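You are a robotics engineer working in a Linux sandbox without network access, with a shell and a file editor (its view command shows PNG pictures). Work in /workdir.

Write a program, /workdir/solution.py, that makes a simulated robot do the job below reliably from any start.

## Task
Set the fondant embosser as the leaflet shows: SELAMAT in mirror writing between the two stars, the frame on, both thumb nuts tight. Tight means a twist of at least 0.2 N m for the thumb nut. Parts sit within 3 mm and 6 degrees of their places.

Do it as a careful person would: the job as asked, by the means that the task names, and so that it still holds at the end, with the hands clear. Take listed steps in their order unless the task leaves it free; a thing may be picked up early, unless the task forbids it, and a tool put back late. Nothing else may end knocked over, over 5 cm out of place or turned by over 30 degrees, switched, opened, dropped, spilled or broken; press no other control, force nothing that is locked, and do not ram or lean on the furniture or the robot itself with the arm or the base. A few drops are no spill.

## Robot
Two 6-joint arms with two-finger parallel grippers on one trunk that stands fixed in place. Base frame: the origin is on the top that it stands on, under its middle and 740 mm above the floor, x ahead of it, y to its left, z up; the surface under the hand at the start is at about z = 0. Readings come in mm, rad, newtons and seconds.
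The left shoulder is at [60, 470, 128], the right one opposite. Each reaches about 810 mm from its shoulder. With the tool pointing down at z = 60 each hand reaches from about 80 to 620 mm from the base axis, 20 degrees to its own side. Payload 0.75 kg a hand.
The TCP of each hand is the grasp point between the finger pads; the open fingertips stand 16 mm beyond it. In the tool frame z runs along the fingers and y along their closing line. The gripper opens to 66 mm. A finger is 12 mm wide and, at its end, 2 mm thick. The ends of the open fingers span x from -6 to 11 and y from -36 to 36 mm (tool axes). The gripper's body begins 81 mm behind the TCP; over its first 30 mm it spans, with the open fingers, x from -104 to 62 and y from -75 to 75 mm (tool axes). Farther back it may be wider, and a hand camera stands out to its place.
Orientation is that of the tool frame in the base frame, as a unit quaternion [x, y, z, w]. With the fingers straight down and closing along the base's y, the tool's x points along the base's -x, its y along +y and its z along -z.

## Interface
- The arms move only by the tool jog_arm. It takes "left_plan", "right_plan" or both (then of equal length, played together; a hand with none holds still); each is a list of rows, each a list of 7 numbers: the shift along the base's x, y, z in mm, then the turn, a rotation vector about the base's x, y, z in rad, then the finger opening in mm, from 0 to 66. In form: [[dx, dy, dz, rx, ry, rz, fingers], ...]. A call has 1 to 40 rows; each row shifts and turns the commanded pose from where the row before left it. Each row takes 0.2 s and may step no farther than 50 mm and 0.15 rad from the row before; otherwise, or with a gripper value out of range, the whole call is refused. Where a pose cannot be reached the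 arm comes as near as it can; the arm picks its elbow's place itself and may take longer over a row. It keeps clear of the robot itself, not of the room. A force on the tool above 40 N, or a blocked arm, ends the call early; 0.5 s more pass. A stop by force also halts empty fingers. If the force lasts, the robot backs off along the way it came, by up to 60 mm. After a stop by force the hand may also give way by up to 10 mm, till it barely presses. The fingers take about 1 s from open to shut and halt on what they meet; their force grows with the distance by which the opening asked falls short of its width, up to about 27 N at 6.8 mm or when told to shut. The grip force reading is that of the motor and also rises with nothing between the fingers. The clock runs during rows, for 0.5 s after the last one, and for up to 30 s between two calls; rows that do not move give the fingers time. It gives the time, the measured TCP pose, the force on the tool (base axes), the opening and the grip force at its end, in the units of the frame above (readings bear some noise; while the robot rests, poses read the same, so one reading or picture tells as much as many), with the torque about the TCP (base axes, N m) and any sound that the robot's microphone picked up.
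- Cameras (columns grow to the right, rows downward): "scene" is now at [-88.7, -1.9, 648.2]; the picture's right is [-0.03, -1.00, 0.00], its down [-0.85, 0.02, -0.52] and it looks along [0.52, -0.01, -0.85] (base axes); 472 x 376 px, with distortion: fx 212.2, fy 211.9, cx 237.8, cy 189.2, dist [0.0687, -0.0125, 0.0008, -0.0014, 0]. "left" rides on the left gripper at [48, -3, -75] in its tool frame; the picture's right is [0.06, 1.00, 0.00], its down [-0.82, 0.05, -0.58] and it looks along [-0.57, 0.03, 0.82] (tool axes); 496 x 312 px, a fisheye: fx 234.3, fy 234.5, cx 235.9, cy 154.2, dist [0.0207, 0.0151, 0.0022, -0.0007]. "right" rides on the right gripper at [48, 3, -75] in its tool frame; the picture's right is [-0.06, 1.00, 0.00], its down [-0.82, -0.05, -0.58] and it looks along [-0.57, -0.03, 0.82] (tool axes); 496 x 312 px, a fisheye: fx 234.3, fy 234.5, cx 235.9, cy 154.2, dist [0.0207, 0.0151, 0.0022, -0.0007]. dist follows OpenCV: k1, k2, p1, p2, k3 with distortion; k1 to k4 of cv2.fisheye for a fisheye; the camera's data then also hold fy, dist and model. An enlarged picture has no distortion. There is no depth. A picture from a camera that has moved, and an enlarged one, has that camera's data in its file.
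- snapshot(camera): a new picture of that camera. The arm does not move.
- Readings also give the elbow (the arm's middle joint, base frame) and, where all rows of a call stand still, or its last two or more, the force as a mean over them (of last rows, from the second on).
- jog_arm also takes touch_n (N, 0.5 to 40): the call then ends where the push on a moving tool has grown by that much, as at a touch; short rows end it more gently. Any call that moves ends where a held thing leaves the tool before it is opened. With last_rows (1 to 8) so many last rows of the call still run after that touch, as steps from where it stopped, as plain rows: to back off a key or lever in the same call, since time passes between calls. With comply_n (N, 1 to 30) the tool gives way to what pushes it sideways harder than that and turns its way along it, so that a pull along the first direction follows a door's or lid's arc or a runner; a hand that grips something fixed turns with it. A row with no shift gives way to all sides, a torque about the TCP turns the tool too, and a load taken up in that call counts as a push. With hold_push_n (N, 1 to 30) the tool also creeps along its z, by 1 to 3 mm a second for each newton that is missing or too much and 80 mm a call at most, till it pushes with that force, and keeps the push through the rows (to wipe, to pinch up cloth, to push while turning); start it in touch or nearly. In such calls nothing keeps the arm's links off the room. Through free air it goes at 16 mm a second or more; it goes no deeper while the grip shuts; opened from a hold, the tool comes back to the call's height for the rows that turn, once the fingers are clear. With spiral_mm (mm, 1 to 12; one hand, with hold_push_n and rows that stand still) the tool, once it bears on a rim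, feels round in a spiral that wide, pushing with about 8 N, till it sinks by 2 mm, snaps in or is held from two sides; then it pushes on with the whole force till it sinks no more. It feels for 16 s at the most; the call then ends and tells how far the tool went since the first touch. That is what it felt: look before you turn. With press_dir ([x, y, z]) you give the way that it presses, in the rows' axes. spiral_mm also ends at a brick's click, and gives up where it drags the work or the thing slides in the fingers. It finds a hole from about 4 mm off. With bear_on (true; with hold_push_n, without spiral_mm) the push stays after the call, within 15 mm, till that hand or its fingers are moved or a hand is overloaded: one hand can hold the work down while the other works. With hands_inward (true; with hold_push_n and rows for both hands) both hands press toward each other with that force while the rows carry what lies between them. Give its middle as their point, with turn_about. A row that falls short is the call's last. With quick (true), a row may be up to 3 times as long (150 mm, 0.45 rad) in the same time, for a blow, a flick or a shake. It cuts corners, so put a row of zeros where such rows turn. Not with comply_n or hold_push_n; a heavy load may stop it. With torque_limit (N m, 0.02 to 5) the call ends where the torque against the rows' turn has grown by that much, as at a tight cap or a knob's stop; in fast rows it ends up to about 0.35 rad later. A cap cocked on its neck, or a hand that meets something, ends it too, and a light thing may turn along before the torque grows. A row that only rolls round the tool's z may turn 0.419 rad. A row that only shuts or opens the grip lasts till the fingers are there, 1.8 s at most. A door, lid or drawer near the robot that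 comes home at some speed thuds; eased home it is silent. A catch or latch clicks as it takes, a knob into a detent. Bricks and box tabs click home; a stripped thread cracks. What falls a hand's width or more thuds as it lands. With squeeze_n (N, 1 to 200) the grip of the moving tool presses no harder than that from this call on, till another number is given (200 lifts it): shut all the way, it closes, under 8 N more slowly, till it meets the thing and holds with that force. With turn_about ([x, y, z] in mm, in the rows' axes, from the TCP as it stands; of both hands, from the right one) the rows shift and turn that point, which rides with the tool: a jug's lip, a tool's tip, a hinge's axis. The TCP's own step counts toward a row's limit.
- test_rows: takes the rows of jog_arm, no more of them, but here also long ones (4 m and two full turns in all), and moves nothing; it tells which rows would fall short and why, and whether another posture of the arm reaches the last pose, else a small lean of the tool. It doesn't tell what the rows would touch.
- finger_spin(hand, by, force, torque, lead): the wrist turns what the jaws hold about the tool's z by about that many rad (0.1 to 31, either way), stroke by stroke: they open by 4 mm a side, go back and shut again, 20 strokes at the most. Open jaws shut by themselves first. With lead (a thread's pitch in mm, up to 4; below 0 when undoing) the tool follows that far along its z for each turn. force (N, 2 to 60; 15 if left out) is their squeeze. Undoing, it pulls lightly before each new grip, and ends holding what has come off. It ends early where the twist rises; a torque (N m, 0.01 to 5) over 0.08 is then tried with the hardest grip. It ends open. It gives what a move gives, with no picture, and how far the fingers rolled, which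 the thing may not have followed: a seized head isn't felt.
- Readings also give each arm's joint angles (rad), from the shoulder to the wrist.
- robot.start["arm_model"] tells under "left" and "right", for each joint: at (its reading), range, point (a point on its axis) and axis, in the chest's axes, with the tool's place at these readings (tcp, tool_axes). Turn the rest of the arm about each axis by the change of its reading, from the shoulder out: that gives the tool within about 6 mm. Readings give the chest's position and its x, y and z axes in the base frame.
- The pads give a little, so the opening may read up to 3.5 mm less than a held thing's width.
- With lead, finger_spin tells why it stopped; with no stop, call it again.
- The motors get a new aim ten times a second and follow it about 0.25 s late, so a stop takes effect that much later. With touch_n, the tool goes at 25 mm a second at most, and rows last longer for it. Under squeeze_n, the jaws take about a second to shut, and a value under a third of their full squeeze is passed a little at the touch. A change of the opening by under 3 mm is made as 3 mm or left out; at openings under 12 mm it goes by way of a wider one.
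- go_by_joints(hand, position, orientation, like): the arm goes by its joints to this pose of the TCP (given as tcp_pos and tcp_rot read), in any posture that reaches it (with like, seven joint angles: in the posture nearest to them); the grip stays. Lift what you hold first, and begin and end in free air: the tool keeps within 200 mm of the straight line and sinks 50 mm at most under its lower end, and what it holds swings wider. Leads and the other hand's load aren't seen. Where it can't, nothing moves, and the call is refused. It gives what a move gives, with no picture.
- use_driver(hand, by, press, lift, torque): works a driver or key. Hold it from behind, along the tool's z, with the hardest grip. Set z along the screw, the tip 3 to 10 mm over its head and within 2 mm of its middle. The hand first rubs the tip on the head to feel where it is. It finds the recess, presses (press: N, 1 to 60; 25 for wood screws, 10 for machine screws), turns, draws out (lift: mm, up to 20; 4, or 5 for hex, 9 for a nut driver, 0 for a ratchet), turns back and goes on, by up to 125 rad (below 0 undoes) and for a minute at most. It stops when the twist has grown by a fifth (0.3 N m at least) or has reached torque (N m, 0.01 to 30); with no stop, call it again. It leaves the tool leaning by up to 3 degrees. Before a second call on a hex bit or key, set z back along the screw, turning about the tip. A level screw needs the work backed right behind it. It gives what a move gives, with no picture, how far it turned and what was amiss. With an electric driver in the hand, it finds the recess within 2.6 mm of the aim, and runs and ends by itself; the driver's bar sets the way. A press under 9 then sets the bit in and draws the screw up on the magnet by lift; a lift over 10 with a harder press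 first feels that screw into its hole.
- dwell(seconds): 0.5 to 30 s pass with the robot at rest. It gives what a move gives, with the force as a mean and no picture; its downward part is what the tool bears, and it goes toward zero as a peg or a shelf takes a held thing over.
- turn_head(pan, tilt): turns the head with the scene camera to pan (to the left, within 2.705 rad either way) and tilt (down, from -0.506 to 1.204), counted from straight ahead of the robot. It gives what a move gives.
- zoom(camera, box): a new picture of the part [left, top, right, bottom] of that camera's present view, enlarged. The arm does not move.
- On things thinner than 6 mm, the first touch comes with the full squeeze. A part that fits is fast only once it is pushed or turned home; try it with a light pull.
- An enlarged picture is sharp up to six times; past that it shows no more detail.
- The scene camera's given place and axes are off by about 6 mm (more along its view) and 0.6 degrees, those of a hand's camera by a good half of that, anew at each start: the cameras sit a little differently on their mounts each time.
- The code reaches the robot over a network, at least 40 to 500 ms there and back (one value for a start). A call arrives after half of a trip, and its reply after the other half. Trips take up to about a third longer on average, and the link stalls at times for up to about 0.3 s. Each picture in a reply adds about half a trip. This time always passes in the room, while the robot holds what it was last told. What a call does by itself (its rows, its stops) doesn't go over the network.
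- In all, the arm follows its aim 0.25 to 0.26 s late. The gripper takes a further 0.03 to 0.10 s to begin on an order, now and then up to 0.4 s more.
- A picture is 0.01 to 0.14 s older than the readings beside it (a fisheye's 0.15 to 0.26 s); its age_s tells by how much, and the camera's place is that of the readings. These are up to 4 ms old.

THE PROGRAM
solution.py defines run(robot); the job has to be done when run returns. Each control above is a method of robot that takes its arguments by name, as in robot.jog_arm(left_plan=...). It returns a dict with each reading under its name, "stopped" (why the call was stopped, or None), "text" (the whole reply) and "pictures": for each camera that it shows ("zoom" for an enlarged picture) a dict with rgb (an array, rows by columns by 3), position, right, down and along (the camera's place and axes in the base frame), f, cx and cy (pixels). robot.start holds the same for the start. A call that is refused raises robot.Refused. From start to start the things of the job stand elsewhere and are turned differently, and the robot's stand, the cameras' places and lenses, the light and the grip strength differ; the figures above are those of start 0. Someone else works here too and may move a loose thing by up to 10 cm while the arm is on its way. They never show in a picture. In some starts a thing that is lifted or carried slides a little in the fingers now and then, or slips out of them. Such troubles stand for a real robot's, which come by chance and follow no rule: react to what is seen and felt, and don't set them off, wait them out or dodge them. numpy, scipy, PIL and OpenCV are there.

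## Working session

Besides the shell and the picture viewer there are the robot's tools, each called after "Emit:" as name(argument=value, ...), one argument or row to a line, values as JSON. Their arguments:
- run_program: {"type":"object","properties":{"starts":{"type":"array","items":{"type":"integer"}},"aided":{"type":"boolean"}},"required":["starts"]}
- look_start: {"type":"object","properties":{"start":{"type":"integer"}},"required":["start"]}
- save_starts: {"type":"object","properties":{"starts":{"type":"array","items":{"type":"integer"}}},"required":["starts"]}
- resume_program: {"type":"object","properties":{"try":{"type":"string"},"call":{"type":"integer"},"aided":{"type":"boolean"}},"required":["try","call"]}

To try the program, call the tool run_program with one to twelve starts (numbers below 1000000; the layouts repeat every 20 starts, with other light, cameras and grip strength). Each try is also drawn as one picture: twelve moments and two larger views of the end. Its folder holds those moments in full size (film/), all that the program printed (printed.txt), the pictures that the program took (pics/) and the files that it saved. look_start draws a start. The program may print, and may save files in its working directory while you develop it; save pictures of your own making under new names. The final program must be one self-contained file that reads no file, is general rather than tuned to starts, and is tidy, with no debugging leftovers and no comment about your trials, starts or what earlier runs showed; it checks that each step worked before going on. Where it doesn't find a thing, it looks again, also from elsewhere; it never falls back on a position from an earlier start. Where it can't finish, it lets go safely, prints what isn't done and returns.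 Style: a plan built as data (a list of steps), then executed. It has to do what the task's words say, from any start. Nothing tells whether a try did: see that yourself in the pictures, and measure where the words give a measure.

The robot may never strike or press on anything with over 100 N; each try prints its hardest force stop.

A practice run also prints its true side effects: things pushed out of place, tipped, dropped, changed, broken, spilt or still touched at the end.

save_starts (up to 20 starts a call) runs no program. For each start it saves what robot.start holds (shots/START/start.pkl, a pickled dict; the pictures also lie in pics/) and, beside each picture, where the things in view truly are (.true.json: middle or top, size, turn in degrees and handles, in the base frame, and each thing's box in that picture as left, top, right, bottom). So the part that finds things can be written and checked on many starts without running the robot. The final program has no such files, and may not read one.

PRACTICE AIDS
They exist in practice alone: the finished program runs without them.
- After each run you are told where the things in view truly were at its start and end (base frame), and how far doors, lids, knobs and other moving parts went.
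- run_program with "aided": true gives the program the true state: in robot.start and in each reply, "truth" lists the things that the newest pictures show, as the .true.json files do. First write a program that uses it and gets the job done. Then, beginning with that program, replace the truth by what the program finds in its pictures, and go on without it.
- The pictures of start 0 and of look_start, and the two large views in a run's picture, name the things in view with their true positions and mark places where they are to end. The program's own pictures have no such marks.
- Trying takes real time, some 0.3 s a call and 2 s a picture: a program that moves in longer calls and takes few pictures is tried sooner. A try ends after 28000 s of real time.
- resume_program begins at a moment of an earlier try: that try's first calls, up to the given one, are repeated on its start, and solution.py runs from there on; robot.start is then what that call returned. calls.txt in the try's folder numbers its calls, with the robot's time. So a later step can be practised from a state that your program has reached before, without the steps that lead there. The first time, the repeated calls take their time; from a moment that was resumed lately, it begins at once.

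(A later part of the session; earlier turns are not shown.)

```bash
cd /workdir && ls runs | tail -12 && head -60 runs/039_start15/notes.txt | cut -c1-220; cat src/c_view.py
```

```text
036_start37
037_start26
037_start28
037_start34
037_start37
038_start0
039_start0
039_start11
039_start12
039_start13
039_start15
039_start9
STEP free_hands both hands 0 0
STEP survey the parts 2 6.9
CALL 3 turn_head {'pan': 0.0, 'tilt': 1.0} 
CALL 4 snapshot {'camera': 'scene'} taken
board 0.73 [320.79 -33.46   2.77   0.07  -0.2   -0.45]
bed 0.81 [301.64 -33.53  13.76   0.02  -0.03  -0.45]
frame 0.84 [421.1  -34.3   24.84  -0.17  -0.45  -0.61]
  peak nut 0.57 [[ 420. -312.   26.]]
  found nut 1.35 ('nut', 0, 1.35, 0)
  peak nut 0.58 [[ 420. -246.   26.]]
  found nut 1.35 ('nut', 0, 1.35, 0)
  peak ? 0.81 [[ 346. -246.   26.]]
  found M 1.52 ('M', 1, 1.52, 18)
  peak ? 0.79 [[ 392. -410.   26.]]
  found * 1.48 ('*', 1, 1.48, 20)
  peak ? 0.69 [[420. 160.  26.]]
  found A 1.33 ('A', 0, 1.33, 26) ('?', 180, 1.22, 1) ('A', 7, 1.33, 25)
  peak ? 0.67 [[154. 214.  26.]]
  found A 1.37 ('L', 1, 1.0, 7) ('?', 179, 1.01, 0) ('A', 33, 1.49, 27)
  peak ? 0.62 [[ 228. -334.   26.]]
  found T 1.47 ('T', 2, 1.47, 19)
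  peak ? 0.6 [[260. 304.  26.]]
  found * 1.33 ('*', 3, 1.33, 24) ('?', 179, 0.85, 0) ('*', 6, 1.32, 28)
  peak ? 0.57 [[32.  8. 26.]]
  found ? 1.12 ('?', 1, 0.88, 0) ('?', 90, 0.99, 1) ('?', 119, 1.24, 0)
  peak ? 0.53 [[314. 304.  26.]]
  found ? 1.14 ('?', 1, 1.14, 4) ('?', 88, 0.79, 0) ('?', 5, 1.17, 5)
  peak ? 0.51 [[ 194. -180.   26.]]
  found L 1.44 ('L', 2, 1.44, 19)
STEP calibrate left 22 8.2
tips left 0.86 [ 6.01  0.33 -7.73 -0.01 -0.03 -0.12]
  bed 25 0.81 [-5.2   6.58  3.21 -0.82  2.41 -2.82]
  bed 27 0.84 [ 2.4   0.5  -0.56  0.03  0.74  0.09]
  bed 29 0.8 [-0.15 -0.46 -0.01  0.21  0.2  -0.08]
  bed 32 0.77 [ 1.19 -0.1  -0.23 -0.1   0.18 -0.02]
STEP calibrate right 32 72.8
tips right 0.86 [-0.39  1.84 -0.01  0.01 -0.02  0.1 ]
  bed 36 0.82 [-1.61  0.63 -0.93 -0.81 -0.64  4.53]
  bed 38 0.84 [-0.23  1.82 -0.53 -0.26 -0.37  0.06]
  bed 40 0.83 [-0.88 -0.57  0.41 -0.03 -0.18 -0.06]
  bed 43 0.82 [-0.88 -0.64 -0.42  0.1  -0.07  0.06]
STEP seat the * in pocket 1 43 106.5
leg * left True [255.58 300.57  14.99] tilt 2.64 [302.54  65.09  26.  ] lean 0.0 26
  see * 46 0.79 [-2.02 -0.8  -1.38 -1.56  0.61  0.36]
  read * True
  see * 48 0.8 [-0.26  0.38  0.46 -0.01 -0.06  0.  ]
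  settle 1 0.6 [ 0.57  0.04  0.11 -0.5  -0.56 -0.01]
  settle 3 0.43 [ 0.08 -0.39  1.14 -0.32 -0.11 -0.11]
  width 25.0
  see * 58 0.82 [-0.05  0.66 -0.73  0.55 -0.18  0.08]
  bed 58 0.83 [-0.13 -0.64 -0.75  0.02  0.01 -0.02]
  OFF [ 0.12  0.08 29.02  0.45 -0.27  0.04] 29.18
  see * 60 0.8 [-0.11 -0.01 -0.16  0.03  0.02  0.12]
  bed 60 0.82 [-0.14 -0.2  -0.69 -0.03  0.11 -0.07]
  OFF [ 0.67 -0.42  8.21  0.37 -0.19 -0.18] 8.32
  settle 5 1.18 [-0.76  0.49 -3.8  -0.23  0.16 -0.01]
  see * 68 0.82 [-0.09  0.09 -0.08  0.65 -0.05  0.05]
  bed 68 0.82 [ 0.39  0.07 -0.6   0.02  0.13  0.02]
  OFF [0.09 0.55 0.62 1.26 0.35 0.4 ] 0.94
  see * 70 0.82 [ 0.28  0.07 -0.31 -0.88 -0.41 -0.26]
# ---------------------------------------------------------------- finding a shape's pose in a picture

Fit = collections.namedtuple("Fit", "pose share cov")
Reading = collections.namedtuple("Reading", "score kind pose")
PALE, HIDDEN = 1, 2


def camera_pose(picture):
    axes = Rotation.from_matrix(np.c_[picture["right"], picture["down"], picture["along"]]).as_matrix()
    return pose(axes, picture["position"])


def zoom_box(picture, points, least):
    """The part of a camera's whole view that shows these points, which are given in the camera's axes."""
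    ray = points[:, :2] / np.maximum(points[:, 2:], 1)
    r = np.linalg.norm(ray, axis=1, keepdims=True) + 1e-9
    k = picture["dist"]
    if picture["model"] == "fisheye":
        bent = np.arctan(r) * np.polyval([k[3], k[2], k[1], k[0], 1], np.arctan(r) ** 2)
    else:
        bent = r * np.polyval([k[1], k[0], 1], np.minimum(r * r, 3))
    size = np.array(picture["rgb"].shape[1::-1])
    pixels = np.clip(ray / r * bent * (picture["f"], picture["fy"]) + (picture["cx"], picture["cy"]), 0, size)
    low, high = pixels.min(0), pixels.max(0)
    half = np.minimum(np.maximum(high - low, least), size) / 2
    middle = np.clip((low + high) / 2, half, size - half)
    return [int(v) for v in np.r_[middle - half, middle + half]]


class View:
    """An enlarged picture, with the best knowledge of where its camera stood."""

    def __init__(self, picture, camera):
        self.rgb, self.camera = picture["rgb"], camera
        self.f, self.centre = picture["f"], np.array([picture["cx"], picture["cy"]])
        self.size = np.array(self.rgb.shape[1::-1])
        self.image = cv2.GaussianBlur(self.rgb.astype(np.float32) + 14, (0, 0), 0.7)
        self.covered, self.blocks, self.wood = np.zeros(self.rgb.shape[:2], np.uint8), [], np.array([230, 195, 145])

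    def project(self, points):
        p = apply(inv(self.camera), points)
        return self.f * p[..., :2] / np.maximum(p[..., 2:], 1) + self.centre

    def on_level(self, pixels, z):
        """The points at height z that these pixels show."""
        rays = np.c_[(np.reshape(pixels, (-1, 2)) - self.centre) / self.f, np.ones(np.size(pixels) // 2)]
        rays = rays @ self.camera[:3, :3].T
        return self.camera[:3, 3] + rays * (z - self.camera[2, 3]) / rays[:, 2:]

    def paint(self, canvas, points, value):
        points = points[apply(inv(self.camera), points)[:, 2] > 10]
        if len(points) > 2:
            hull = cv2.convexHull(np.round(np.clip(self.project(points), -2000, 2000) * 8).astype(np.int32))
            cv2.fillConvexPoly(canvas, hull, value, shift=3)

    def behind(self, blocks, hulls=(), mark=HIDDEN):
        """This view without what the blocks (each a pose and a box) and the hulls (each a set of points) hide."""
        view = copy.copy(self)
        view.covered, view.blocks = self.covered.copy(), self.blocks + list(blocks)
        for points in hulls:
            self.paint(view.covered, points, mark)
        return view

    def region(self, T, box):
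        """The pixels that a box with this pose takes up."""
        canvas = np.zeros_like(self.covered)
        self.paint(canvas, apply(T, corners(box)), 1)
        return canvas > 0

    def resampled(self, camera, distance, scale, width, height):
        """What lies this far in front of another camera, as that would show it at so many pixels a mm."""
        centre = np.array([width, height]) / 2
        plane = np.dstack([(np.indices((width, height)).T - centre) / scale, np.full((height, width), distance)])
        grid = np.float32(self.project(apply(camera, plane)))
        rgb = cv2.remap(self.rgb, grid, None, cv2.INTER_LINEAR, borderMode=cv2.BORDER_REPLICATE)
        view = View({"rgb": rgb, "f": scale * distance, "cx": centre[0], "cy": centre[1]}, camera)
        view.covered = cv2.remap(self.covered, grid, None, cv2.INTER_NEAREST, borderValue=HIDDEN)
        view.blocks, view.wood = self.blocks, self.wood
        return view

    def from_above(self, z):
        return self.resampled(pose(np.c_[-Y, -X, -Z], (330, 0, z + 10000)), 10000, 0.5, 600, 300)

    def close_up(self, point, scale):
        ray = point - self.camera[:3, 3]
        camera = moved(self.camera, np.r_[0, 0, 0, Rotation.align_vectors(ray, self.camera[:3, 2])[0].as_rotvec()])
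        return self.resampled(camera, norm(ray), scale, 72 * scale, 72 * scale)

    # by colour

    def clue(self, values, blind=HIDDEN):
        """Values from 0 to 1; a half, which tells nothing, where the picture is covered."""
        return np.float32(np.where(self.covered >= blind, 0.5, np.clip(values, 0, 1)))

    def purple(self):
        """Where glare washes the colour out, less of it counts as much."""
        glare = 1 + np.clip((self.image[..., 0] - 200) / 20, 0, 3)
        return self.clue(glare * (np.log(self.image) @ (1.4, -3.5, 2.1) - 0.15))

    def pale(self):
        """What is purple or paler than the board's wood. A tile's shaded side may be neither."""
        red, green, blue = np.log(self.image / self.wood).transpose(2, 0, 1)
        pale = np.minimum.reduce([6 * (blue - red) - 0.25, 25 * (green - red) + 0.3, 3 * blue + 2])
        return self.clue(0.27 + 0.73 * np.clip(np.maximum(pale, 2 * self.purple - 0.4), 0, 1), PALE)

    def amber(self):
        _, green, blue = np.log(self.image / self.wood).transpose(2, 0, 1)
        return self.clue(3 * (green - blue) - 0.7)

    def sketch(self, kind, T):
        """A small part as it would show in the colours: its whole outline, and its glyph."""
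        shape, (outline, ink) = SHAPES[kind], np.zeros((2, *self.covered.shape), np.float32)
        for bar in apply(T, shape.bars):
            self.paint(ink, bar, 0.45 if kind == "?" else 0.85)
        for solid in shape.solids:
            self.paint(outline, apply(T, solid), 1)
        if (self.camera[:3, 3] - T[:3, 3]) @ T[:3, 2] < BODY_TOP:
            ink *= 1 - outline
        return np.maximum(outline, ink), ink

    def explains(self, kind, T, leeway=0):
        """How many pixels' colours the part explains, if it may shift by the leeway, and the pose that does so."""
        inner = np.s_[leeway:self.size[1] - leeway, leeway:self.size[0] - leeway]
        clues = zip((self.amber,) if kind == "nut" else (self.pale, self.purple), self.sketch(kind, T), (1, 2.5))
        gain = sum(weight * (2 * cv2.matchTemplate(clue, drawn[inner], cv2.TM_CCORR) - np.sum(drawn[inner] ** 2))
                   for clue, drawn, weight in clues)
        _, best, _, shift = cv2.minMaxLoc(gain)
        pixel = norm(T[:3, 3] - self.camera[:3, 3]) / self.f
        return best * pixel ** 2, moved(T, self.camera[:3, :2] @ np.subtract(shift, leeway) * pixel)

    def rate(self, kind, T, cov):
        """How well a small part near this pose suits both the edges and the colours."""
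        fit = self.refine(SHAPES[kind], T, T, cov)
        return Reading(fit.share + self.close_up(apply(T, 14 * Z), 2).explains(kind, fit.pose)[0] / 1000, kind, fit.pose)

    def read_glyph(self, T, cov, count=12):
        """The best reading of a tile out of so many that suit its colours, and whether no other comes near."""
        near = self.close_up(apply(T, BODY_TOP * Z), 3)
        guesses = sorted(((*near.explains(glyph, T @ flat(0, 0, 0, yaw), 4), glyph) for glyph in GLYPHS
                          for yaw in ((0,) if glyph in "S*" else (0, np.pi))), key=lambda guess: -guess[0])
        best, rival, *_ = sorted((self.rate(glyph, T, cov) for _, T, glyph in guesses[:count]), key=lambda r: -r.score)
        self.rival = rival.score, best.score  # DBG
        return best, best.score > rival.score + 0.05

    # by edges

    def edges_of(self, shape, T):
        """For the shape's edges in view: their pixels, their normals, and how a step of the pose moves them."""
        edges = shape.facing(apply(inv(T), self.camera[:3, 3]))
        points = apply(T, edges[:, :3])
        pixels = self.project(points)
        cell = np.clip(pixels, 0, self.size - 1).astype(int)
        shown = (pixels > 4).all(1) & (pixels < self.size - 5).all(1) & (self.covered[cell[:, 1], cell[:, 0]] < HIDDEN)
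        for place, box in self.blocks:
            shown &= ~ray_hits_box(apply(inv(place), self.camera[:3, 3]), apply(inv(place), points), box, -0.5)
        edges, points, pixels = edges[shown], points[shown], pixels[shown]
        by_shift = np.stack([self.project(points + 0.01 * axis) - pixels for axis in (X, Y, Z)], 2) / 0.01
        along = unit((by_shift @ (edges[:, 3:6] @ T[:3, :3].T)[..., None])[..., 0] + 1e-9)
        by_turn = np.cross((points - T[:3, 3])[:, None], by_shift)
        return pixels, np.c_[along[:, 1], -along[:, 0]], np.concatenate([by_shift, by_turn], 2)

    def edges_near(self, pixels, normals, reach):
        """The offsets and strengths of the picture's clearest edges along each normal."""
        out, aside = np.arange(-reach - 4, reach + 5), np.linspace(-2.5, 2.5, 5)
        grid = (pixels[:, None, None] + out[:, None, None] * normals[:, None, None]
                + aside[:, None] * (normals[:, ::-1] * (-1, 1))[:, None, None])
        grid = grid.reshape(len(pixels), -1, 2).astype(np.float32)
        profile = cv2.remap(self.image, grid[..., 0], grid[..., 1], cv2.INTER_LINEAR, borderMode=cv2.BORDER_REPLICATE)
        profile = profile.reshape(len(pixels), len(out), len(aside), 3).mean(2)
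        profile /= profile.mean(1, keepdims=True)
        slope = np.linalg.norm(profile[:, 2:] - profile[:, :-2], axis=2) / 2
        before, here, after = slope[:, 2:-4], slope[:, 3:-3], slope[:, 4:-2]
        sharp = (here - 0.7 * np.minimum(slope[:, :-6], slope[:, 6:])) / profile[:, 4:-4].mean(2)
        sharp = np.maximum(sharp - 0.003, 0)
        peak = (here >= before) & (here > after)
        strength = peak * sharp / (sharp + 0.03)
        offset = out[4:-4] + peak * 0.5 * (before - after) / np.minimum(before - 2 * here + after, -1e-6)
        best = np.argsort(-strength, axis=1)[:, :max(3, reach // 2)]
        return np.take_along_axis(offset, best, 1), np.take_along_axis(strength, best, 1)

    def edge_maps(self):
        """For eight directions of the normal: how clear an edge lies near each pixel."""
        across, down = (cv2.Sobel(np.log(self.image), -1, *d, scale=1 / 8) for d in ((1, 0), (0, 1)))
        slopes = [np.linalg.norm(across * np.cos(a) + down * np.sin(a), axis=2) for a in np.arange(8) * np.pi / 8]
        maps = []
        for k, slope in enumerate(slopes):
            clear = np.maximum(slope - 1.5 * slopes[k - 4] - 0.7 * cv2.blur(slope, (7, 7)), 0).astype(np.float32)
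            maps.append(cv2.GaussianBlur(cv2.dilate(clear / (clear + 0.03), np.ones((3, 3))), (0, 0), 1.5))
        return np.array(maps)

    def guesses(self, shape, T, cov, keep):
        """The poses round T whose edges fall best on the picture's, each with its score."""
        pixels, normals, moves = self.edges_of(shape, T)
        if len(pixels) < 15:
            return []
        some = np.linspace(0, len(pixels) - 1, min(len(pixels), 120)).astype(int)
        pixels, normals, moves = pixels[some], normals[some], moves[some] @ np.linalg.cholesky(cov)
        ways = np.round(np.arctan2(normals[:, 1], normals[:, 0]) * 8 / np.pi).astype(int) % 8
        across = np.einsum("na,nak->nk", normals, moves)
        widths, axes = np.linalg.svd(across / np.sqrt(len(some)), full_matrices=False)[1:]
        count = int(np.clip(4 * np.prod(np.maximum(1, widths)), 50, 40000))
        draws = np.random.default_rng(0).normal(size=(count, 6)) * np.clip(widths, 0.01, 1.2) @ axes
        at = np.clip(pixels.ravel() + draws @ moves.reshape(-1, 6).T + 0.5, 0, np.tile(self.size - 1, len(some)))
        at = at.astype(int)
        scores = self.edge_maps[ways, at[:, 1::2], at[:, ::2]].mean(1) - 0.002 * (draws ** 2).sum(1)
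        found = []
        while len(found) < keep and scores.max() > 0:
            best = scores.argmax()
            found.append((scores[best], moved(T, np.linalg.cholesky(cov) @ draws[best])))
            scores[np.linalg.norm((draws - draws[best]) @ axes.T * widths, axis=1) < 4] = -1
        return found

    def refine(self, shape, T, expected, cov):
        """Draws the pose onto the picture's edges; the share tells how much of the shape found an edge."""
        belief, known, share = np.linalg.inv(cov), np.zeros((6, 6)), 0.0
        for reach, widths in ((10, (4, 3, 2.2)), (6, (2, 1.5, 1.2)), (4, (1.0, 0.8, 0.8))):
            pixels, normals, moves = self.edges_of(shape, T)
            if len(pixels) < 15:
                return Fit(expected, 0.0, cov)
            across = np.einsum("na,nak->nk", normals, moves)
            offsets, strengths = self.edges_near(pixels, normals, reach)
            step, pull = np.zeros(6), belief @ step_between(T, expected)
            for width in np.repeat(widths, 2):
                weights = strengths * np.exp(-0.5 * ((offsets - (across @ step)[:, None]) / width) ** 2)
                weights /= weights.sum(1, keepdims=True) + 0.15
                trust = 0.15 / width ** 2
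                known = trust * (across.T * weights.sum(1)) @ across
                step = np.linalg.solve(known + belief, trust * across.T @ (weights * offsets).sum(1) + pull)
                share = float(weights.sum(1).mean())
            T = moved(T, step)
        return Fit(T, share, np.linalg.inv(known + belief))

    def fit(self, shape, expected, cov, tries=4):
        """The shape's pose, sought as far round the expected one as the covariance allows."""
        def merit(fit):
            step = step_between(expected, fit.pose)
            return fit.share - min(0.1, 0.004 * step @ np.linalg.solve(cov, step))

        starts = [expected] + [T for _, T in self.guesses(shape, expected, cov, tries)]
        return max((self.refine(shape, T, expected, cov) for T in starts), key=merit)
```

```bash
cd /workdir && cat tmp/s2.py tmp/common.py; grep -n "TROUBLE\|STEP" runs/039_start9/notes.txt | cut -c1-160
```

```text
from common import *
for k in map(int,sys.argv[1:]):
    run=RUNS[k]; v,d=pano(run); w=World(); S=Surveyor(None,w); t=time.time()
    print(run); S.read_scene(v); compare(w,d['truth'],d['first'][-3]); print(time.time()-t)
import sys; sys.path.insert(0,'/workdir')
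from dev import *
import dev
def note(*a): print(*[np.round(x, 2) if isinstance(x, float) else np.r_[x[:3], np.degrees(x[3:])] if isinstance(x, np.ndarray) and x.shape == (6,) else x for x in a])
dev.note=note; dev.record=lambda *a:None
RUNS=['029_start2','030_start2']+['031_start%d'%s for s in (23,25,26,27,30,37)]
def pano(run):
    d=pickle.load(open(f'/workdir/runs/{run}/pano.pkl','rb')); p=d['pano']
    k=1300/p['f']; p={**p,'rgb':cv2.resize(p['rgb'],None,fx=k,fy=k),'f':1300,'cx':(p['cx']+.5)*k-.5,'cy':(p['cy']+.5)*k-.5}
    return View(p,camera_pose(p)),d
def kind_of(n): return {'star tile':'*','clamp frame':'frame','thumb nut':'nut'}.get(n,n[7].upper() if n.startswith('letter') else None)
def compare(w,truth,bedtruth):
    off=w.bed[:2,3]-bedtruth['centre'][:2]; out=[]
    for t in truth:
        k=kind_of(t['name'])
        if not k: continue
        mid=lambda x: apply(x.pose,np.mean(x.shape.bounds,0))-np.r_[off,0]
        x=min(w.things,key=lambda x:norm(mid(x)-t['centre']))
        e=mid(x)-t['centre']; dy=np.degrees(wrap(yaw_of(x.pose)-np.radians(t['yaw']+90)))
        if k in('S','*','frame'): dy=(dy+90)%180-90
        if k=='nut' or t['tilt']>60: dy=0
        dt=np.degrees(tilt_of(x.pose))-t['tilt']
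        bad=x.kind!=k or norm(e)>4 or abs(dy)>4 or abs(dt)>5
        if bad: out.append(f"{k}->{x.kind} e={e} dyaw={dy:.0f} tilt={t['tilt']}{dt:+.0f}")
    print('  COMPARE',len(w.things),'things;',out)
1:STEP free_hands both hands 0 0
2:STEP survey the parts 2 6.8
30:STEP calibrate left 22 7.9
36:STEP calibrate right 32 48.2
42:STEP seat the * in pocket 1 43 79.0
63:STEP seat the T in pocket 2 63 116.3
66:TROUBLE the part is not where it was
67:STEP free_hands both hands 68 133.4
68:STEP survey the parts 70 143.2
93:STEP seat the T in pocket 2 89 143.2
121:STEP seat the A in pocket 3 125 222.6
142:STEP seat the M in pocket 4 148 266.8
163:STEP seat the A in pocket 5 170 302.6
184:STEP seat the L in pocket 6 197 351.6
244:TROUBLE the part doesn't go home
245:STEP free_hands both hands 299 507.2
246:STEP survey the parts 305 522.7
267:STEP seat the L in pocket 6 324 522.7
288:STEP seat the E in pocket 7 345 565.6
309:STEP seat the S in pocket 8 372 612.1
320:STEP seat the S in pocket 8 395 667.9
341:STEP seat the * in pocket 9 416 704.9
362:STEP survey the row of tiles 440 742.9
379:STEP seat the frame 461 749.7
386:TROUBLE the fingers missed the part
387:STEP free_hands both hands 473 775.0
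388:STEP survey the parts 475 781.4
405:STEP seat the frame 494 781.4
431:STEP seat the left thumb nut 524 834.8
441:STEP seat the left thumb nut 542 877.7
464:STEP tighten the left thumb nut 564 919.5
522:STEP seat the right thumb nut 665 1130.3
539:STEP tighten the right thumb nut 690 1175.7
616:STEP survey the finished embosser 831 1456.6
```

```bash
cd /workdir && sed -n '184,288p;379,431p' runs/039_start9/notes.txt | cut -c1-200; cat runs/039_start9/printed.txt | head -20
```

```text
STEP seat the L in pocket 6 197 351.6
leg L right True [ 219.36 -217.54   14.55] tilt 1.45 [307.16 -64.74  26.  ] lean 0.0 26
  see L 200 0.74 [-0.14 -0.55  0.49  0.32  0.55 -2.04]
  read L True
  see L 202 0.76 [-0.09 -0.04 -0.03  0.14 -0.05 -0.07]
  settle 2 0.58 [ 0.45  0.51  0.35  0.39 -0.5   0.27]
  settle 1 0.87 [ 0.85  0.72 -0.03  0.25 -0.08  0.21]
  width 24.8
  see L 210 0.76 [ 0.36  0.14  0.53 -0.46  0.24 -0.49]
  bed 210 0.82 [-0.67 -0.42  0.01  0.1  -0.16 -0.02]
  OFF [-1.94 -0.61 31.36 -0.23  0.05 -0.48] 31.41
  see L 212 0.76 [-0.14 -0.14 -0.28  0.04 -0.08  0.02]
  bed 212 0.79 [ 0.11  0.23 -0.16  0.04 -0.04  0.01]
  OFF [ 1.09 -0.62  8.72 -0.03  0.17  0.02] 8.77
  settle 5 1.81 [-0.4  -0.6  -5.2  -0.29 -0.34 -0.13]
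  see L 220 0.75 [ 0.19  0.78  0.12  1.23 -0.03 -0.03]
  bed 220 0.81 [-0.06  0.03 -0.02  0.01 -0.03  0.01]
  OFF [-0.12  0.29  1.99  1.    0.73  0.04] 2.38
  see L 222 0.78 [ 0.05  0.46  0.27  0.79  0.09 -0.04]
  bed 222 0.81 [-0.02 -0.11 -0.1   0.05  0.01 -0.01]
  OFF [-0.06  0.65  2.2   1.78  0.76  0.07] 2.74
  see L 224 0.78 [ 0.06  0.74  0.4   1.23  0.   -0.1 ]
  bed 224 0.81 [ 0.04 -0.22 -0.15  0.07 -0.   -0.02]
  OFF [ 0.04  1.3   2.44  3.04  0.76 -0.03] 3.2
  see L 226 0.78 [-0.05  0.41  0.37  0.68  0.14 -0.12]
  bed 226 0.81 [-0.01 -0.02 -0.18  0.07  0.02  0.  ]
  OFF [-0.03  1.73  2.79  3.73  0.92 -0.04] 3.71
  settle 5 2.14 [-0.58 -0.73 -5.23 -2.55  1.61 -0.16]
  see L 235 0.77 [-0.17  0.19  0.35  0.4   0.6  -0.23]
  bed 235 0.81 [-0.02  0.28 -0.22 -0.04 -0.04  0.01]
  OFF [-0.6   2.16  2.98  2.5  -0.83 -0.34] 3.66
  settle 5 2.18 [-0.36 -0.53 -3.51 -2.7   0.95  0.02]
  see L 244 0.74 [-0.25  0.27  0.22  0.69  0.76 -0.24]
  bed 244 0.8 [-0.08  0.18 -0.13  0.03 -0.11  0.01]
  OFF [ 0.31  1.46  8.03  3.58 -0.36 -0.27] 8.76
  settle 5 1.99 [-0.27 -1.41 -3.09 -1.38 -0.45 -0.08]
  see L 252 0.75 [-0.18  0.38  0.59 -0.28  0.26 -0.06]
  bed 252 0.79 [ 0.07 -0.16 -0.35 -0.03 -0.05  0.01]
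  OFF [ 0.51  1.97  7.35  0.9   0.77 -0.07] 7.74
  settle 5 1.2 [-0.58 -0.52 -3.39 -0.29 -0.97  0.16]
  see L 260 0.76 [-0.09 -1.19 -0.77 -2.03 -0.21 -0.11]
  bed 260 0.79 [-0.26  0.02 -0.19  0.   -0.04  0.01]
  OFF [ 0.08 -0.88  6.76 -1.83  0.69 -0.  ] 7.28
  settle 5 2.22 [-0.76 -0.13 -4.08  1.23 -0.69 -0.01]
  see L 268 0.78 [ 0.26 -0.44 -0.05 -1.63  0.23 -0.05]
  bed 268 0.8 [-0.15  0.21 -0.04 -0.11 -0.05 -0.02]
  OFF [ 0.37 -0.4   6.47 -3.09  0.99 -0.03] 7.3
  settle 5 1.39 [-0.22 -0.15 -4.11 -0.62  1.24 -0.12]
  see L 276 0.71 [-0.33 -0.18 -0.13  1.21  0.39  0.  ]
  bed 276 0.82 [ 0.05 -0.03 -0.35  0.03 -0.05 -0.02]
  OFF [-0.55  0.11  7.18  1.9  -0.8   0.02] 7.75
  settle 5 3.41 [-1.51 -1.05 -4.96 -2.15  1.26 -0.06]
  see L 284 0.7 [ 0.11  0.28  0.5   0.18 -0.06  0.13]
  bed 284 0.82 [ 0.14 -0.05 -0.29  0.02 -0.03  0.01]
  OFF [ 1.66  1.24  7.68  2.17 -1.2   0.2 ] 8.41
  settle 5 2.22 [-0.94 -1.02 -3.3  -2.31  0.58 -0.11]
  see L 292 0.7 [-0.1   0.14 -0.02  0.38  0.5  -0.31]
  bed 292 0.82 [-0.19  0.04 -0.31  0.01 -0.06  0.  ]
  OFF [-0.09  0.75  7.34  2.55  0.08  0.15] 7.81
  settle 5 2.46 [ 0.29 -0.82 -3.37 -2.4   0.19 -0.11]
TROUBLE the part doesn't go home
STEP free_hands both hands 299 507.2
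STEP survey the parts 305 522.7
CALL 306 snapshot {'camera': 'scene'} taken
bed 0.78 [307.59 -39.77  13.77   0.06   0.01   0.06]
frame 0.84 [426.73 -39.59  25.23   0.21  -0.31   0.17]
  seat * True 0.71 [ -0.7    0.71   0.13  -0.11  -0.86 179.88]
  seat T True 0.78 [-0.81 -0.32  0.31  0.58 -0.09 -0.09]
  seat A True 0.75 [-0.66  0.65  0.19  1.1  -0.32 -0.16]
  seat M True 0.78 [-0.65  0.75  0.39  0.78 -0.31 -0.03]
  seat A True 0.76 [ 0.19 -0.18  0.01 -0.55 -0.38  0.06]
  peak nut 0.57 [[ 410. -258.   26.]]
  found nut 1.36 ('nut', 0, 1.36, 0)
  peak nut 0.58 [[ 426. -326.   26.]]
  found nut 1.34 ('nut', 0, 1.34, 0)
  peak ? 0.82 [[ 388. -382.   26.]]
  found * 1.67 ('*', 1, 1.67, 27)
  peak ? 0.72 [[462. 260.  26.]]
  found S 1.6 ('S', 1, 1.6, 19)
  peak ? 0.67 [[404. 318.  26.]]
  found E 1.26 ('E', 1, 1.26, 12) ('?', 180, 0.8, 0) ('E', 6, 1.36, 10)
  peak ? 0.6 [[ 214. -136.   26.]]
  found L 1.56 ('L', 0, 1.56, 21)
STEP seat the L in pocket 6 324 522.7
leg L right True [ 216.   -134.82   14.39] tilt 0.43 [307.62 -64.37  26.  ] lean 0.0 26
  see L 326 0.76 [ 0.33 -0.3  -0.4   2.12 -0.15  1.11]
  read L True
  see L 328 0.79 [ 0.25 -0.4   0.05 -0.14  0.02 -0.  ]
  settle 1 0.94 [-1.18 -0.04 -1.4  -0.02  0.39  0.  ]
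  settle 2 0.94 [ 0.81  0.68 -0.58  0.13 -0.17 -0.24]
  width 24.8
  see L 336 0.78 [-0.    0.42  0.48 -0.17 -0.38 -0.16]
  bed 336 0.8 [ 0.32  0.32  0.15 -0.03  0.06  0.09]
  OFF [ 0.66  0.2  31.09 -0.18 -0.27  0.15] 31.2
  see L 338 0.82 [-0.04 -0.14 -0.26 -0.19 -0.25 -0.14]
  bed 338 0.82 [ 0.08  0.09 -0.02 -0.02 -0.01  0.01]
  OFF [ 0.15  0.14  8.48 -0.14 -0.54  0.05] 8.66
  settle 3 0.96 [-0.7  -0.76 -4.89 -0.11  0.7   0.36]
  see L 343 0.82 [ 0.05  0.39 -0.08 -0.03 -0.08 -0.04]
  bed 343 0.81 [ 0.08 -0.01 -0.14  0.01  0.03  0.02]
  OFF [-0.51 -0.29  0.55 -0.37 -0.23 -0.11] 0.68
  see L 345 0.78 [-0.07 -0.19 -0.49  1.27 -0.45  0.72]
  bed 345 0.82 [ 0.1   0.03 -0.04 -0.03  0.02 -0.03]
  SEATED [-0.91 -0.77  0.14  0.86 -0.68  0.5 ]
STEP seat the E in pocket 7 345 565.6
STEP seat the frame 461 749.7
leg frame right True [426.66 -39.61  25.3 ] tilt 0.39 [307.46 -39.7   31.  ] lean 0.0 52
  see frame 463 0.76 [ 0.49 -1.45 -0.03 -0.4   1.14 -0.19]
  see frame 465 0.71 [ 0.2  -0.09 -0.15  0.08 -0.1   0.03]
  settle 1 0.76 [-0.73  0.33  0.57  0.45 -0.25 -0.1 ]
  settle 3 0.38 [-0.3   0.35 -5.32 -0.03  0.57 -0.18]
  width 0.0
TROUBLE the fingers missed the part
STEP free_hands both hands 473 775.0
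STEP survey the parts 475 781.4
CALL 476 snapshot {'camera': 'scene'} taken
bed 0.72 [307.47 -39.7   13.84   0.01  -0.07   0.01]
frame 0.84 [423.58 -39.61  25.19   0.19  -0.22  -0.03]
  seat * True 0.7 [ -0.68   0.66   0.14  -0.1   -0.89 179.94]
  seat T True 0.78 [-0.78 -0.38  0.33  0.61 -0.09 -0.09]
  seat A True 0.75 [-0.6   0.58  0.22  1.1  -0.32 -0.14]
  seat M True 0.78 [-0.59  0.69  0.43  0.8  -0.31 -0.04]
  seat A True 0.77 [ 0.27 -0.26  0.06 -0.56 -0.37  0.09]
  seat L True 0.77 [-0.53  0.02  0.16  0.95 -0.77  0.43]
  seat E True 0.75 [-0.7   0.79  0.42 -0.11 -0.17 -0.06]
  seat S True 0.74 [  -0.68    0.27    0.57    0.8     1.16 -179.7 ]
  seat * True 0.76 [ -0.77  -0.21   0.19   0.11  -0.1  179.83]
  peak nut 0.57 [[ 410. -258.   26.]]
  found nut 1.37 ('nut', 0, 1.37, 0)
  peak nut 0.58 [[ 426. -326.   26.]]
  found nut 1.34 ('nut', 0, 1.34, 0)
STEP seat the frame 494 781.4
leg frame right True [423.58 -39.61  25.19] tilt 0.29 [307.47 -39.7   31.  ] lean 0.0 52
  see frame 496 0.75 [ 0.47 -1.62  0.37 -0.38  1.2  -0.17]
  see frame 498 0.7 [ 0.07  0.03 -0.37  0.12 -0.24  0.04]
  settle 2 1.03 [-0.24 -0.4  -3.45 -0.2  -0.32 -0.14]
  settle 2 0.39 [-0.    0.   -0.44  0.18  0.42  0.1 ]
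  width 51.0
  see frame 508 0.8 [-0.08  0.36 -0.61  0.06 -1.06 -0.08]
  bed 508 0.71 [0.92 0.42 0.13 0.05 0.49 0.07]
  OFF [-0.09 -2.43 40.52 -0.06 -0.46 -0.11] 40.89
  see frame 510 0.79 [-0.13 -0.05  0.05 -0.16  0.32 -0.03]
  bed 510 0.71 [ 0.43 -0.03  0.3   0.02  0.47  0.  ]
  OFF [-0.95 -1.43 27.56 -0.3   0.55 -0.09] 28.64
  settle 5 1.32 [-0.52 -0.5  -2.88 -0.02 -0.25 -0.06]
  see frame 518 0.79 [-0.17  0.24 -0.17  0.04  0.18  0.07]
  bed 518 0.69 [ 0.3  -0.21  0.06  0.03  0.26 -0.08]
  OFF [ 0.34 -0.63 20.89 -0.5   0.52 -0.  ] 22.48
  see frame 520 0.85 [-0.11  0.    0.12  0.1  -0.12  0.05]
  bed 520 0.74 [ 0.3   0.2  -0.12  0.    0.33  0.02]
  OFF [-0.38 -1.66  4.79 -0.38 -0.07 -0.01] 5.85
  see frame 522 0.86 [ 0.15  0.    0.13  0.29  0.03 -0.06]
  bed 522 0.66 [ 0.54  1.06 -1.24  0.23 -0.16  0.08]
  OFF [-0.08  0.02 -0.42 -0.05 -0.39  0.06] -0.12
  see frame 524 0.85 [-0.03 -0.   -0.33  0.13  0.07  0.01]
  bed 524 0.65 [ 0.06 -0.67 -0.77  0.16  0.25  0.04]
  SEATED [-0.94 -1.71 -0.36  0.03  0.03 -0.02]
STEP seat the left thumb nut 524 834.8
seat the T in pocket 2: the part is not where it was
seat the L in pocket 6: the part doesn't go home
seat the frame: the fingers missed the part
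The embosser is set.
calls 851 pictures 250 cpu 124
```

```bash
cd /workdir && cat tmp/t6.py; cd tmp; python3 t6.py 039_start9 461 474; python3 t6.py 039_start9 494 508; sed -n 1,110p ../src/b_shapes.py
```

```text
from common import *
run=sys.argv[1]; a,b=map(int,sys.argv[2:4])
for e in load_run(run):
    if e[0]=='call' and a<=e[1]<=b and e[2]=='jog_arm':
        r=e[4]; s='left' if 'left_plan' in e[3] else 'right'; P=np.array(e[3][s+'_plan'])
        print(e[1],s,len(P),P[:,:6].sum(0),P[-1,6],'->',r[s+'_tcp_pos'],np.round(r[s+'_joint angles'],2),r[s+'_gripper_width'],r[s+'_contact_force'],r['stopped'] or '')
462 right 21 [ 133.34  350.84 -216.81    0.02   -0.01    1.57] 64.0 -> [423.5, -36.2, 86.1] [ 0.86  0.88  0.    0.64  0.03  1.63 -0.64] 65.8 [3.0, 3.3, 2.0] 
464 right 4 [  3.     0.26 -18.59  -0.     0.02  -0.01] 64.0 -> [426.7, -36.7, 70.4] [ 0.86  0.91  0.    0.65  0.04  1.61 -0.64] 65.8 [-4.2, -4.5, 0.7] 
466 right 5 [-0.22 -0.26 -2.95 -0.    0.   -0.  ] 64.0 -> [427.4, -36.8, 65.1] [ 0.85  0.92  0.    0.64  0.04  1.62 -0.64] 65.8 [-10.1, -10.5, -1.7] 
467 right 5 [-0.64  3.7   6.49  0.04 -0.03 -0.  ] 64.0 -> [426.4, -34.8, 50.4] [ 0.86  0.91  0.    0.71  0.04  1.54 -0.64] 65.8 [8.8, 10.6, 0.8] 
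468 right 5 [ -3.4   -3.97 -37.75  -0.05   0.04   0.  ] 64.0 -> [425.0, -36.4, 37.9] [ 0.86  0.92  0.    0.73  0.04  1.53 -0.64] 65.8 [2.5, 2.8, 2.3] 
469 right 5 [ 3.35  3.92 37.13  0.05 -0.04  0.  ] 64.0 -> [425.2, -36.2, 48.4] [ 0.86  0.91  0.    0.72  0.04  1.54 -0.64] 65.8 [6.9, 7.1, -0.7] 
470 right 5 [ -1.32  -3.56 -33.25  -0.04   0.03   0.01] 64.0 -> [426.6, -36.6, 42.6] [ 0.86  0.91  0.    0.74  0.04  1.52 -0.64] 65.8 [-0.2, -0.6, 2.2] 
471 right 5 [ 2.94  3.44 33.51  0.04 -0.04 -0.  ] 64.0 -> [426.7, -36.8, 48.9] [ 0.86  0.9   0.    0.74  0.03  1.53 -0.64] 65.8 [2.1, 1.7, -2.1] 
472 right 3 [0. 0. 0. 0. 0. 0.] 0.0 -> [426.4, -37.0, 50.4] [ 0.86  0.9   0.    0.73  0.04  1.53 -0.64] 0.0 [3.7, 5.7, -0.7] 
473 right 3 [0. 0. 0. 0. 0. 0.] 64.0 -> [427.1, -37.0, 52.4] [ 0.86  0.9   0.    0.72  0.03  1.54 -0.64] 64.0 [-0.8, -3.1, -2.5] 
474 right 4 [-3.7  -4.32 13.98 -0.04  0.04  0.  ] 64.0 -> [424.7, -38.6, 88.0] [ 0.86  0.9   0.    0.6   0.04  1.67 -0.64] 64.0 [-6.3, -6.7, -2.0] 
495 right 21 [ 130.84  351.05 -215.57    0.01   -0.      1.57] 64.0 -> [422.0, -36.2, 87.6] [ 0.87  0.88  0.    0.64  0.03  1.64 -0.63] 64.0 [0.1, 1.0, 1.0] 
497 right 4 [  0.58  -1.31 -22.2   -0.01   0.03  -0.  ] 64.0 -> [423.4, -35.9, 69.4] [ 0.86  0.9   0.    0.68  0.04  1.6  -0.63] 64.0 [1.7, 1.8, 2.5] 
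499 right 5 [-0.22 -0.25 -2.79 -0.    0.    0.  ] 64.0 -> [422.2, -37.3, 63.1] [ 0.86  0.91  0.    0.68  0.04  1.6  -0.63] 64.0 [-2.3, -1.7, 0.7] 
500 right 5 [ 1.79  0.66 -0.05  0.   -0.01 -0.01] 64.0 -> [424.3, -37.3, 62.7] [ 0.86  0.91  0.    0.68  0.04  1.6  -0.63] 64.0 [-2.4, -3.4, 0.7] 
501 right 5 [ 0.61  3.4  31.74  0.05 -0.03  0.01] 64.0 -> [423.7, -36.1, 69.2] [ 0.86  0.9   0.    0.67  0.05  1.6  -0.64] 64.0 [0.8, 2.1, -2.1] 
502 right 6 [ -4.16  -2.72 -54.35  -0.05   0.03  -0.  ] 64.0 -> [419.3, -38.3, 39.7] [ 0.86  0.89  0.    0.78  0.04  1.5  -0.64] 64.0 [4.0, 4.5, 2.0] 
503 right 5 [ 7.27  6.29 36.99  0.06 -0.06 -0.  ] 64.0 -> [424.1, -33.7, 49.2] [ 0.86  0.88  0.    0.76  0.04  1.5  -0.63] 64.0 [0.6, -0.3, -3.4] 
504 right 5 [ -5.17  -6.68 -36.2   -0.06   0.05   0.  ] 64.0 -> [423.2, -36.5, 44.1] [ 0.86  0.9   0.    0.76  0.03  1.51 -0.63] 64.0 [-2.6, -1.9, 1.0] 
505 right 3 [0. 0. 0. 0. 0. 0.] 0.0 -> [423.3, -36.4, 43.8] [ 0.86  0.9   0.    0.76  0.03  1.51 -0.63] 51.0 [2.3, 2.6, 5.2] 
506 right 6 [ 0.52  0.62 49.02  0.01 -0.01  0.  ] 0.0 -> [424.1, -36.4, 90.1] [ 0.86  0.9   0.    0.59  0.03  1.68 -0.63] 51.0 [-7.8, -10.6, -3.0] 
507 right 11 [-119.8     1.33   -7.87   -0.01   -0.     -0.  ] 0.0 -> [305.7, -38.0, 90.5] [ 1.04  0.55  0.    1.23  0.02  1.38 -0.44] 51.0 [0.1, 1.0, 3.0] 
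# ---------------------------------------------------------------- what the parts look like

TEXT = "SELAMAT"
ROW = f"*{TEXT[::-1]}*"
BOARD_TOP = 14.0
PITCH, POCKET_FLOOR, PLATE_TOP = 24.6, 12.0, 16.0
STUD_Y, STUD_TOP = 138.4, 41.0
FOOT_TOP, BODY_TOP, GLYPH_TOP, STROKE = 5.0, 20.8, 24.5, 1.39
FRAME_TOP, NUT_TOP = 8.0, 20.0
FRAME_LEVEL = POCKET_FLOOR + FOOT_TOP
NUT_LEVEL = FRAME_LEVEL + FRAME_TOP

S_HALF = [(6.4, 5.5), (9, 3.05), (9, -3.05), (5.8, -5.5), (1.8, -4.3)]
GLYPHS = {
    "T": [[(9, 6.15), (9, -6.15)], [(9, 0), (-9, 0)]],
    "A": [[(-9, 6.5), (9, 0), (-9, -6.5)], [(-3.15, 4.39), (-3.15, -4.39)]],
    "M": [[(-9, 6.2), (9, 6.2), (-2.6, 0), (9, -6.2), (-9, -6.2)]],
    "L": [[(9, -4.6), (-9, -4.6), (-9, 5.7)]],
    "E": [[(9, 5.1), (9, -5.2), (-9, -5.2), (-9, 5.1)], [(0, -5.2), (0, 2.6)]],
    "S": [S_HALF + [(-x, -y) for x, y in S_HALF[::-1]]],
    "*": [[(6.73, 0), (-6.73, 0)], [(3.37, 5.83), (-3.37, -5.83)], [(3.37, -5.83), (-3.37, 5.83)]],
}


class Shape:
    """A part's edges and its solid boxes.

    An edge sample holds a point, the edge's direction, the normals of the two faces that meet there, whether it
    shows only as an outline, and the radius with which it is rounded.
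    """

    def __init__(self, spacing, rounding=0.0):
        self.spacing, self.rounding, self.boxes, self.edges = spacing, rounding, [], np.zeros((0, 14))
        self.solids, self.bars = [], np.zeros((0, 8, 3))

    def line(self, a, b, face, other, outline=False, spacing=None):
        a, b = np.array(a, float), np.array(b, float)
        count = max(1, round(norm(b - a) / (spacing or self.spacing)))
        self.add([np.r_[a + (b - a) * (0.05 + 0.9 * (k + 0.5) / count), unit(b - a), face, other, outline]
                  for k in range(count)])

    def add(self, samples):
        self.edges = np.vstack([self.edges, *(np.r_[s, self.rounding * (s[6:9] @ s[9:12] < 0.5)] for s in samples)])

    def rect(self, box, z, up, out):
        """The box's rim at height z, between a face that looks up (1) or down and sides that look out (1) or in."""
        (x0, y0, _), (x1, y1, _) = box
        for a, b, side in (((x0, y0), (x1, y0), -Y), ((x0, y1), (x1, y1), Y), ((x0, y0), (x0, y1), -X),
                           ((x1, y0), (x1, y1), X)):
            self.line((*a, z), (*b, z), up * Z if up else out * side, out * side)

    def block(self, x, y, low, high, stands=False):
        box = ((-x, -y, low), (x, y, high))
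        self.rect(box, high, 1, 1)
        self.rect(box, low, 0 if stands else -1, 1)
        for s, t in itertools.product((-1, 1), repeat=2):
            self.line((s * x, t * y, low), (s * x, t * y, high), s * X, t * Y)
        return box

    def ring(self, y, z, radius, up, out, count):
        for a in np.arange(count) * 2 * np.pi / count:
            side = turn(a * Z) @ X
            self.add([np.r_[radius * side + (0, y, z), np.cross(Z, side), up * Z if up else out * side, out * side, 0]])

    def barrel(self, y, low, high, radius):
        for a in np.arange(24) * np.pi / 12:
            left, side, right = (turn((a + k * np.pi / 24) * Z) @ X for k in (-1, 0, 1))
            self.line(radius * side + (0, y, low), radius * side + (0, y, high), left, right, True, 2.5)

    def hidden(self, eye, points):
        return np.any([ray_hits_box(eye, points, box) for box in self.boxes] + [np.zeros(len(points), bool)], 0)

    def facing(self, eye):
        """The edge samples that can be seen from the eye, which is given in the part's own axes."""
        sight = unit(eye - self.edges[:, :3])
        one, other = ((sight * self.edges[:, k:k + 3]).sum(1) for k in (6, 9))
        edges, parts = self.edges.copy(), np.where(one * other < 0, np.abs([other, one]), 1)[..., None]
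        bulge = unit(parts[0] * edges[:, 6:9] + parts[1] * edges[:, 9:12])
        edges[:, :3] += edges[:, 13:] * (bulge - edges[:, 6:9] - edges[:, 9:12])
        shown = np.where(edges[:, 12] > 0, one * other < 0, np.maximum(one, other) > 0.03)
        shown[shown] = ~self.hidden(eye, self.edges[shown, :3])
        return edges[shown]


class TileShape(Shape):
    """The origin is under the foot's middle, x runs toward the glyph's head."""

    def __init__(self, glyph):
        super().__init__(2.5, 1.05)
        self.boxes = [self.block(17, 10.5, 0, FOOT_TOP - 0.15)]
        self.rounding = 1.65
        self.boxes += [self.block(13, 10.45, FOOT_TOP - 0.15, BODY_TOP)]
        self.rounding, self.bounds = 0, ((-17, -10, 0), (17, 10, GLYPH_TOP))
        self.strokes = 1.01 * np.array([line[k:k + 2] for line in GLYPHS.get(glyph, []) for k in range(len(line) - 1)])
        self.ink, self.solids, bars = np.zeros((300, 300), np.uint8), [corners(box) * 0.97 for box in self.boxes], []
        for a, b in self.strokes:
            cv2.line(self.ink, *(tuple(np.round(p * 10 + 150).astype(int).tolist()) for p in (a, b)), 1,
                     round(20 * STROKE) - 4)
            along = unit(np.r_[b - a, 0])
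            side = np.cross(Z, along)
            bars.append([np.r_[p, z] + s * side + 0.7 * t * along
                         for p, t in ((a, -1), (b, 1)) for s in (-1.1, 1.1) for z in (BODY_TOP, GLYPH_TOP)])
            rim = [(p, s * side) for p in np.linspace(a, b, 2 + round(norm(b - a) / 3)) for s in (-1, 1)]
            rim += [(p, turn(u * Z) @ along * s) for p, s in ((a, -1), (b, 1)) for u in (-0.6, 0.6)]
            self.add([np.r_[np.r_[p, z] + STROKE * out, np.cross(Z, out), face, out, 0]
                      for p, out in rim for z, face in ((GLYPH_TOP, Z), (BODY_TOP, out))])
        self.edges = self.edges[~self.inked(self.edges[:, :3], 0.1)]
        self.bars = np.array(bars or [corners(((-9, -6.5, BODY_TOP), (9, 6.5, GLYPH_TOP)))])

    def inked(self, points, extra=0.0):
```

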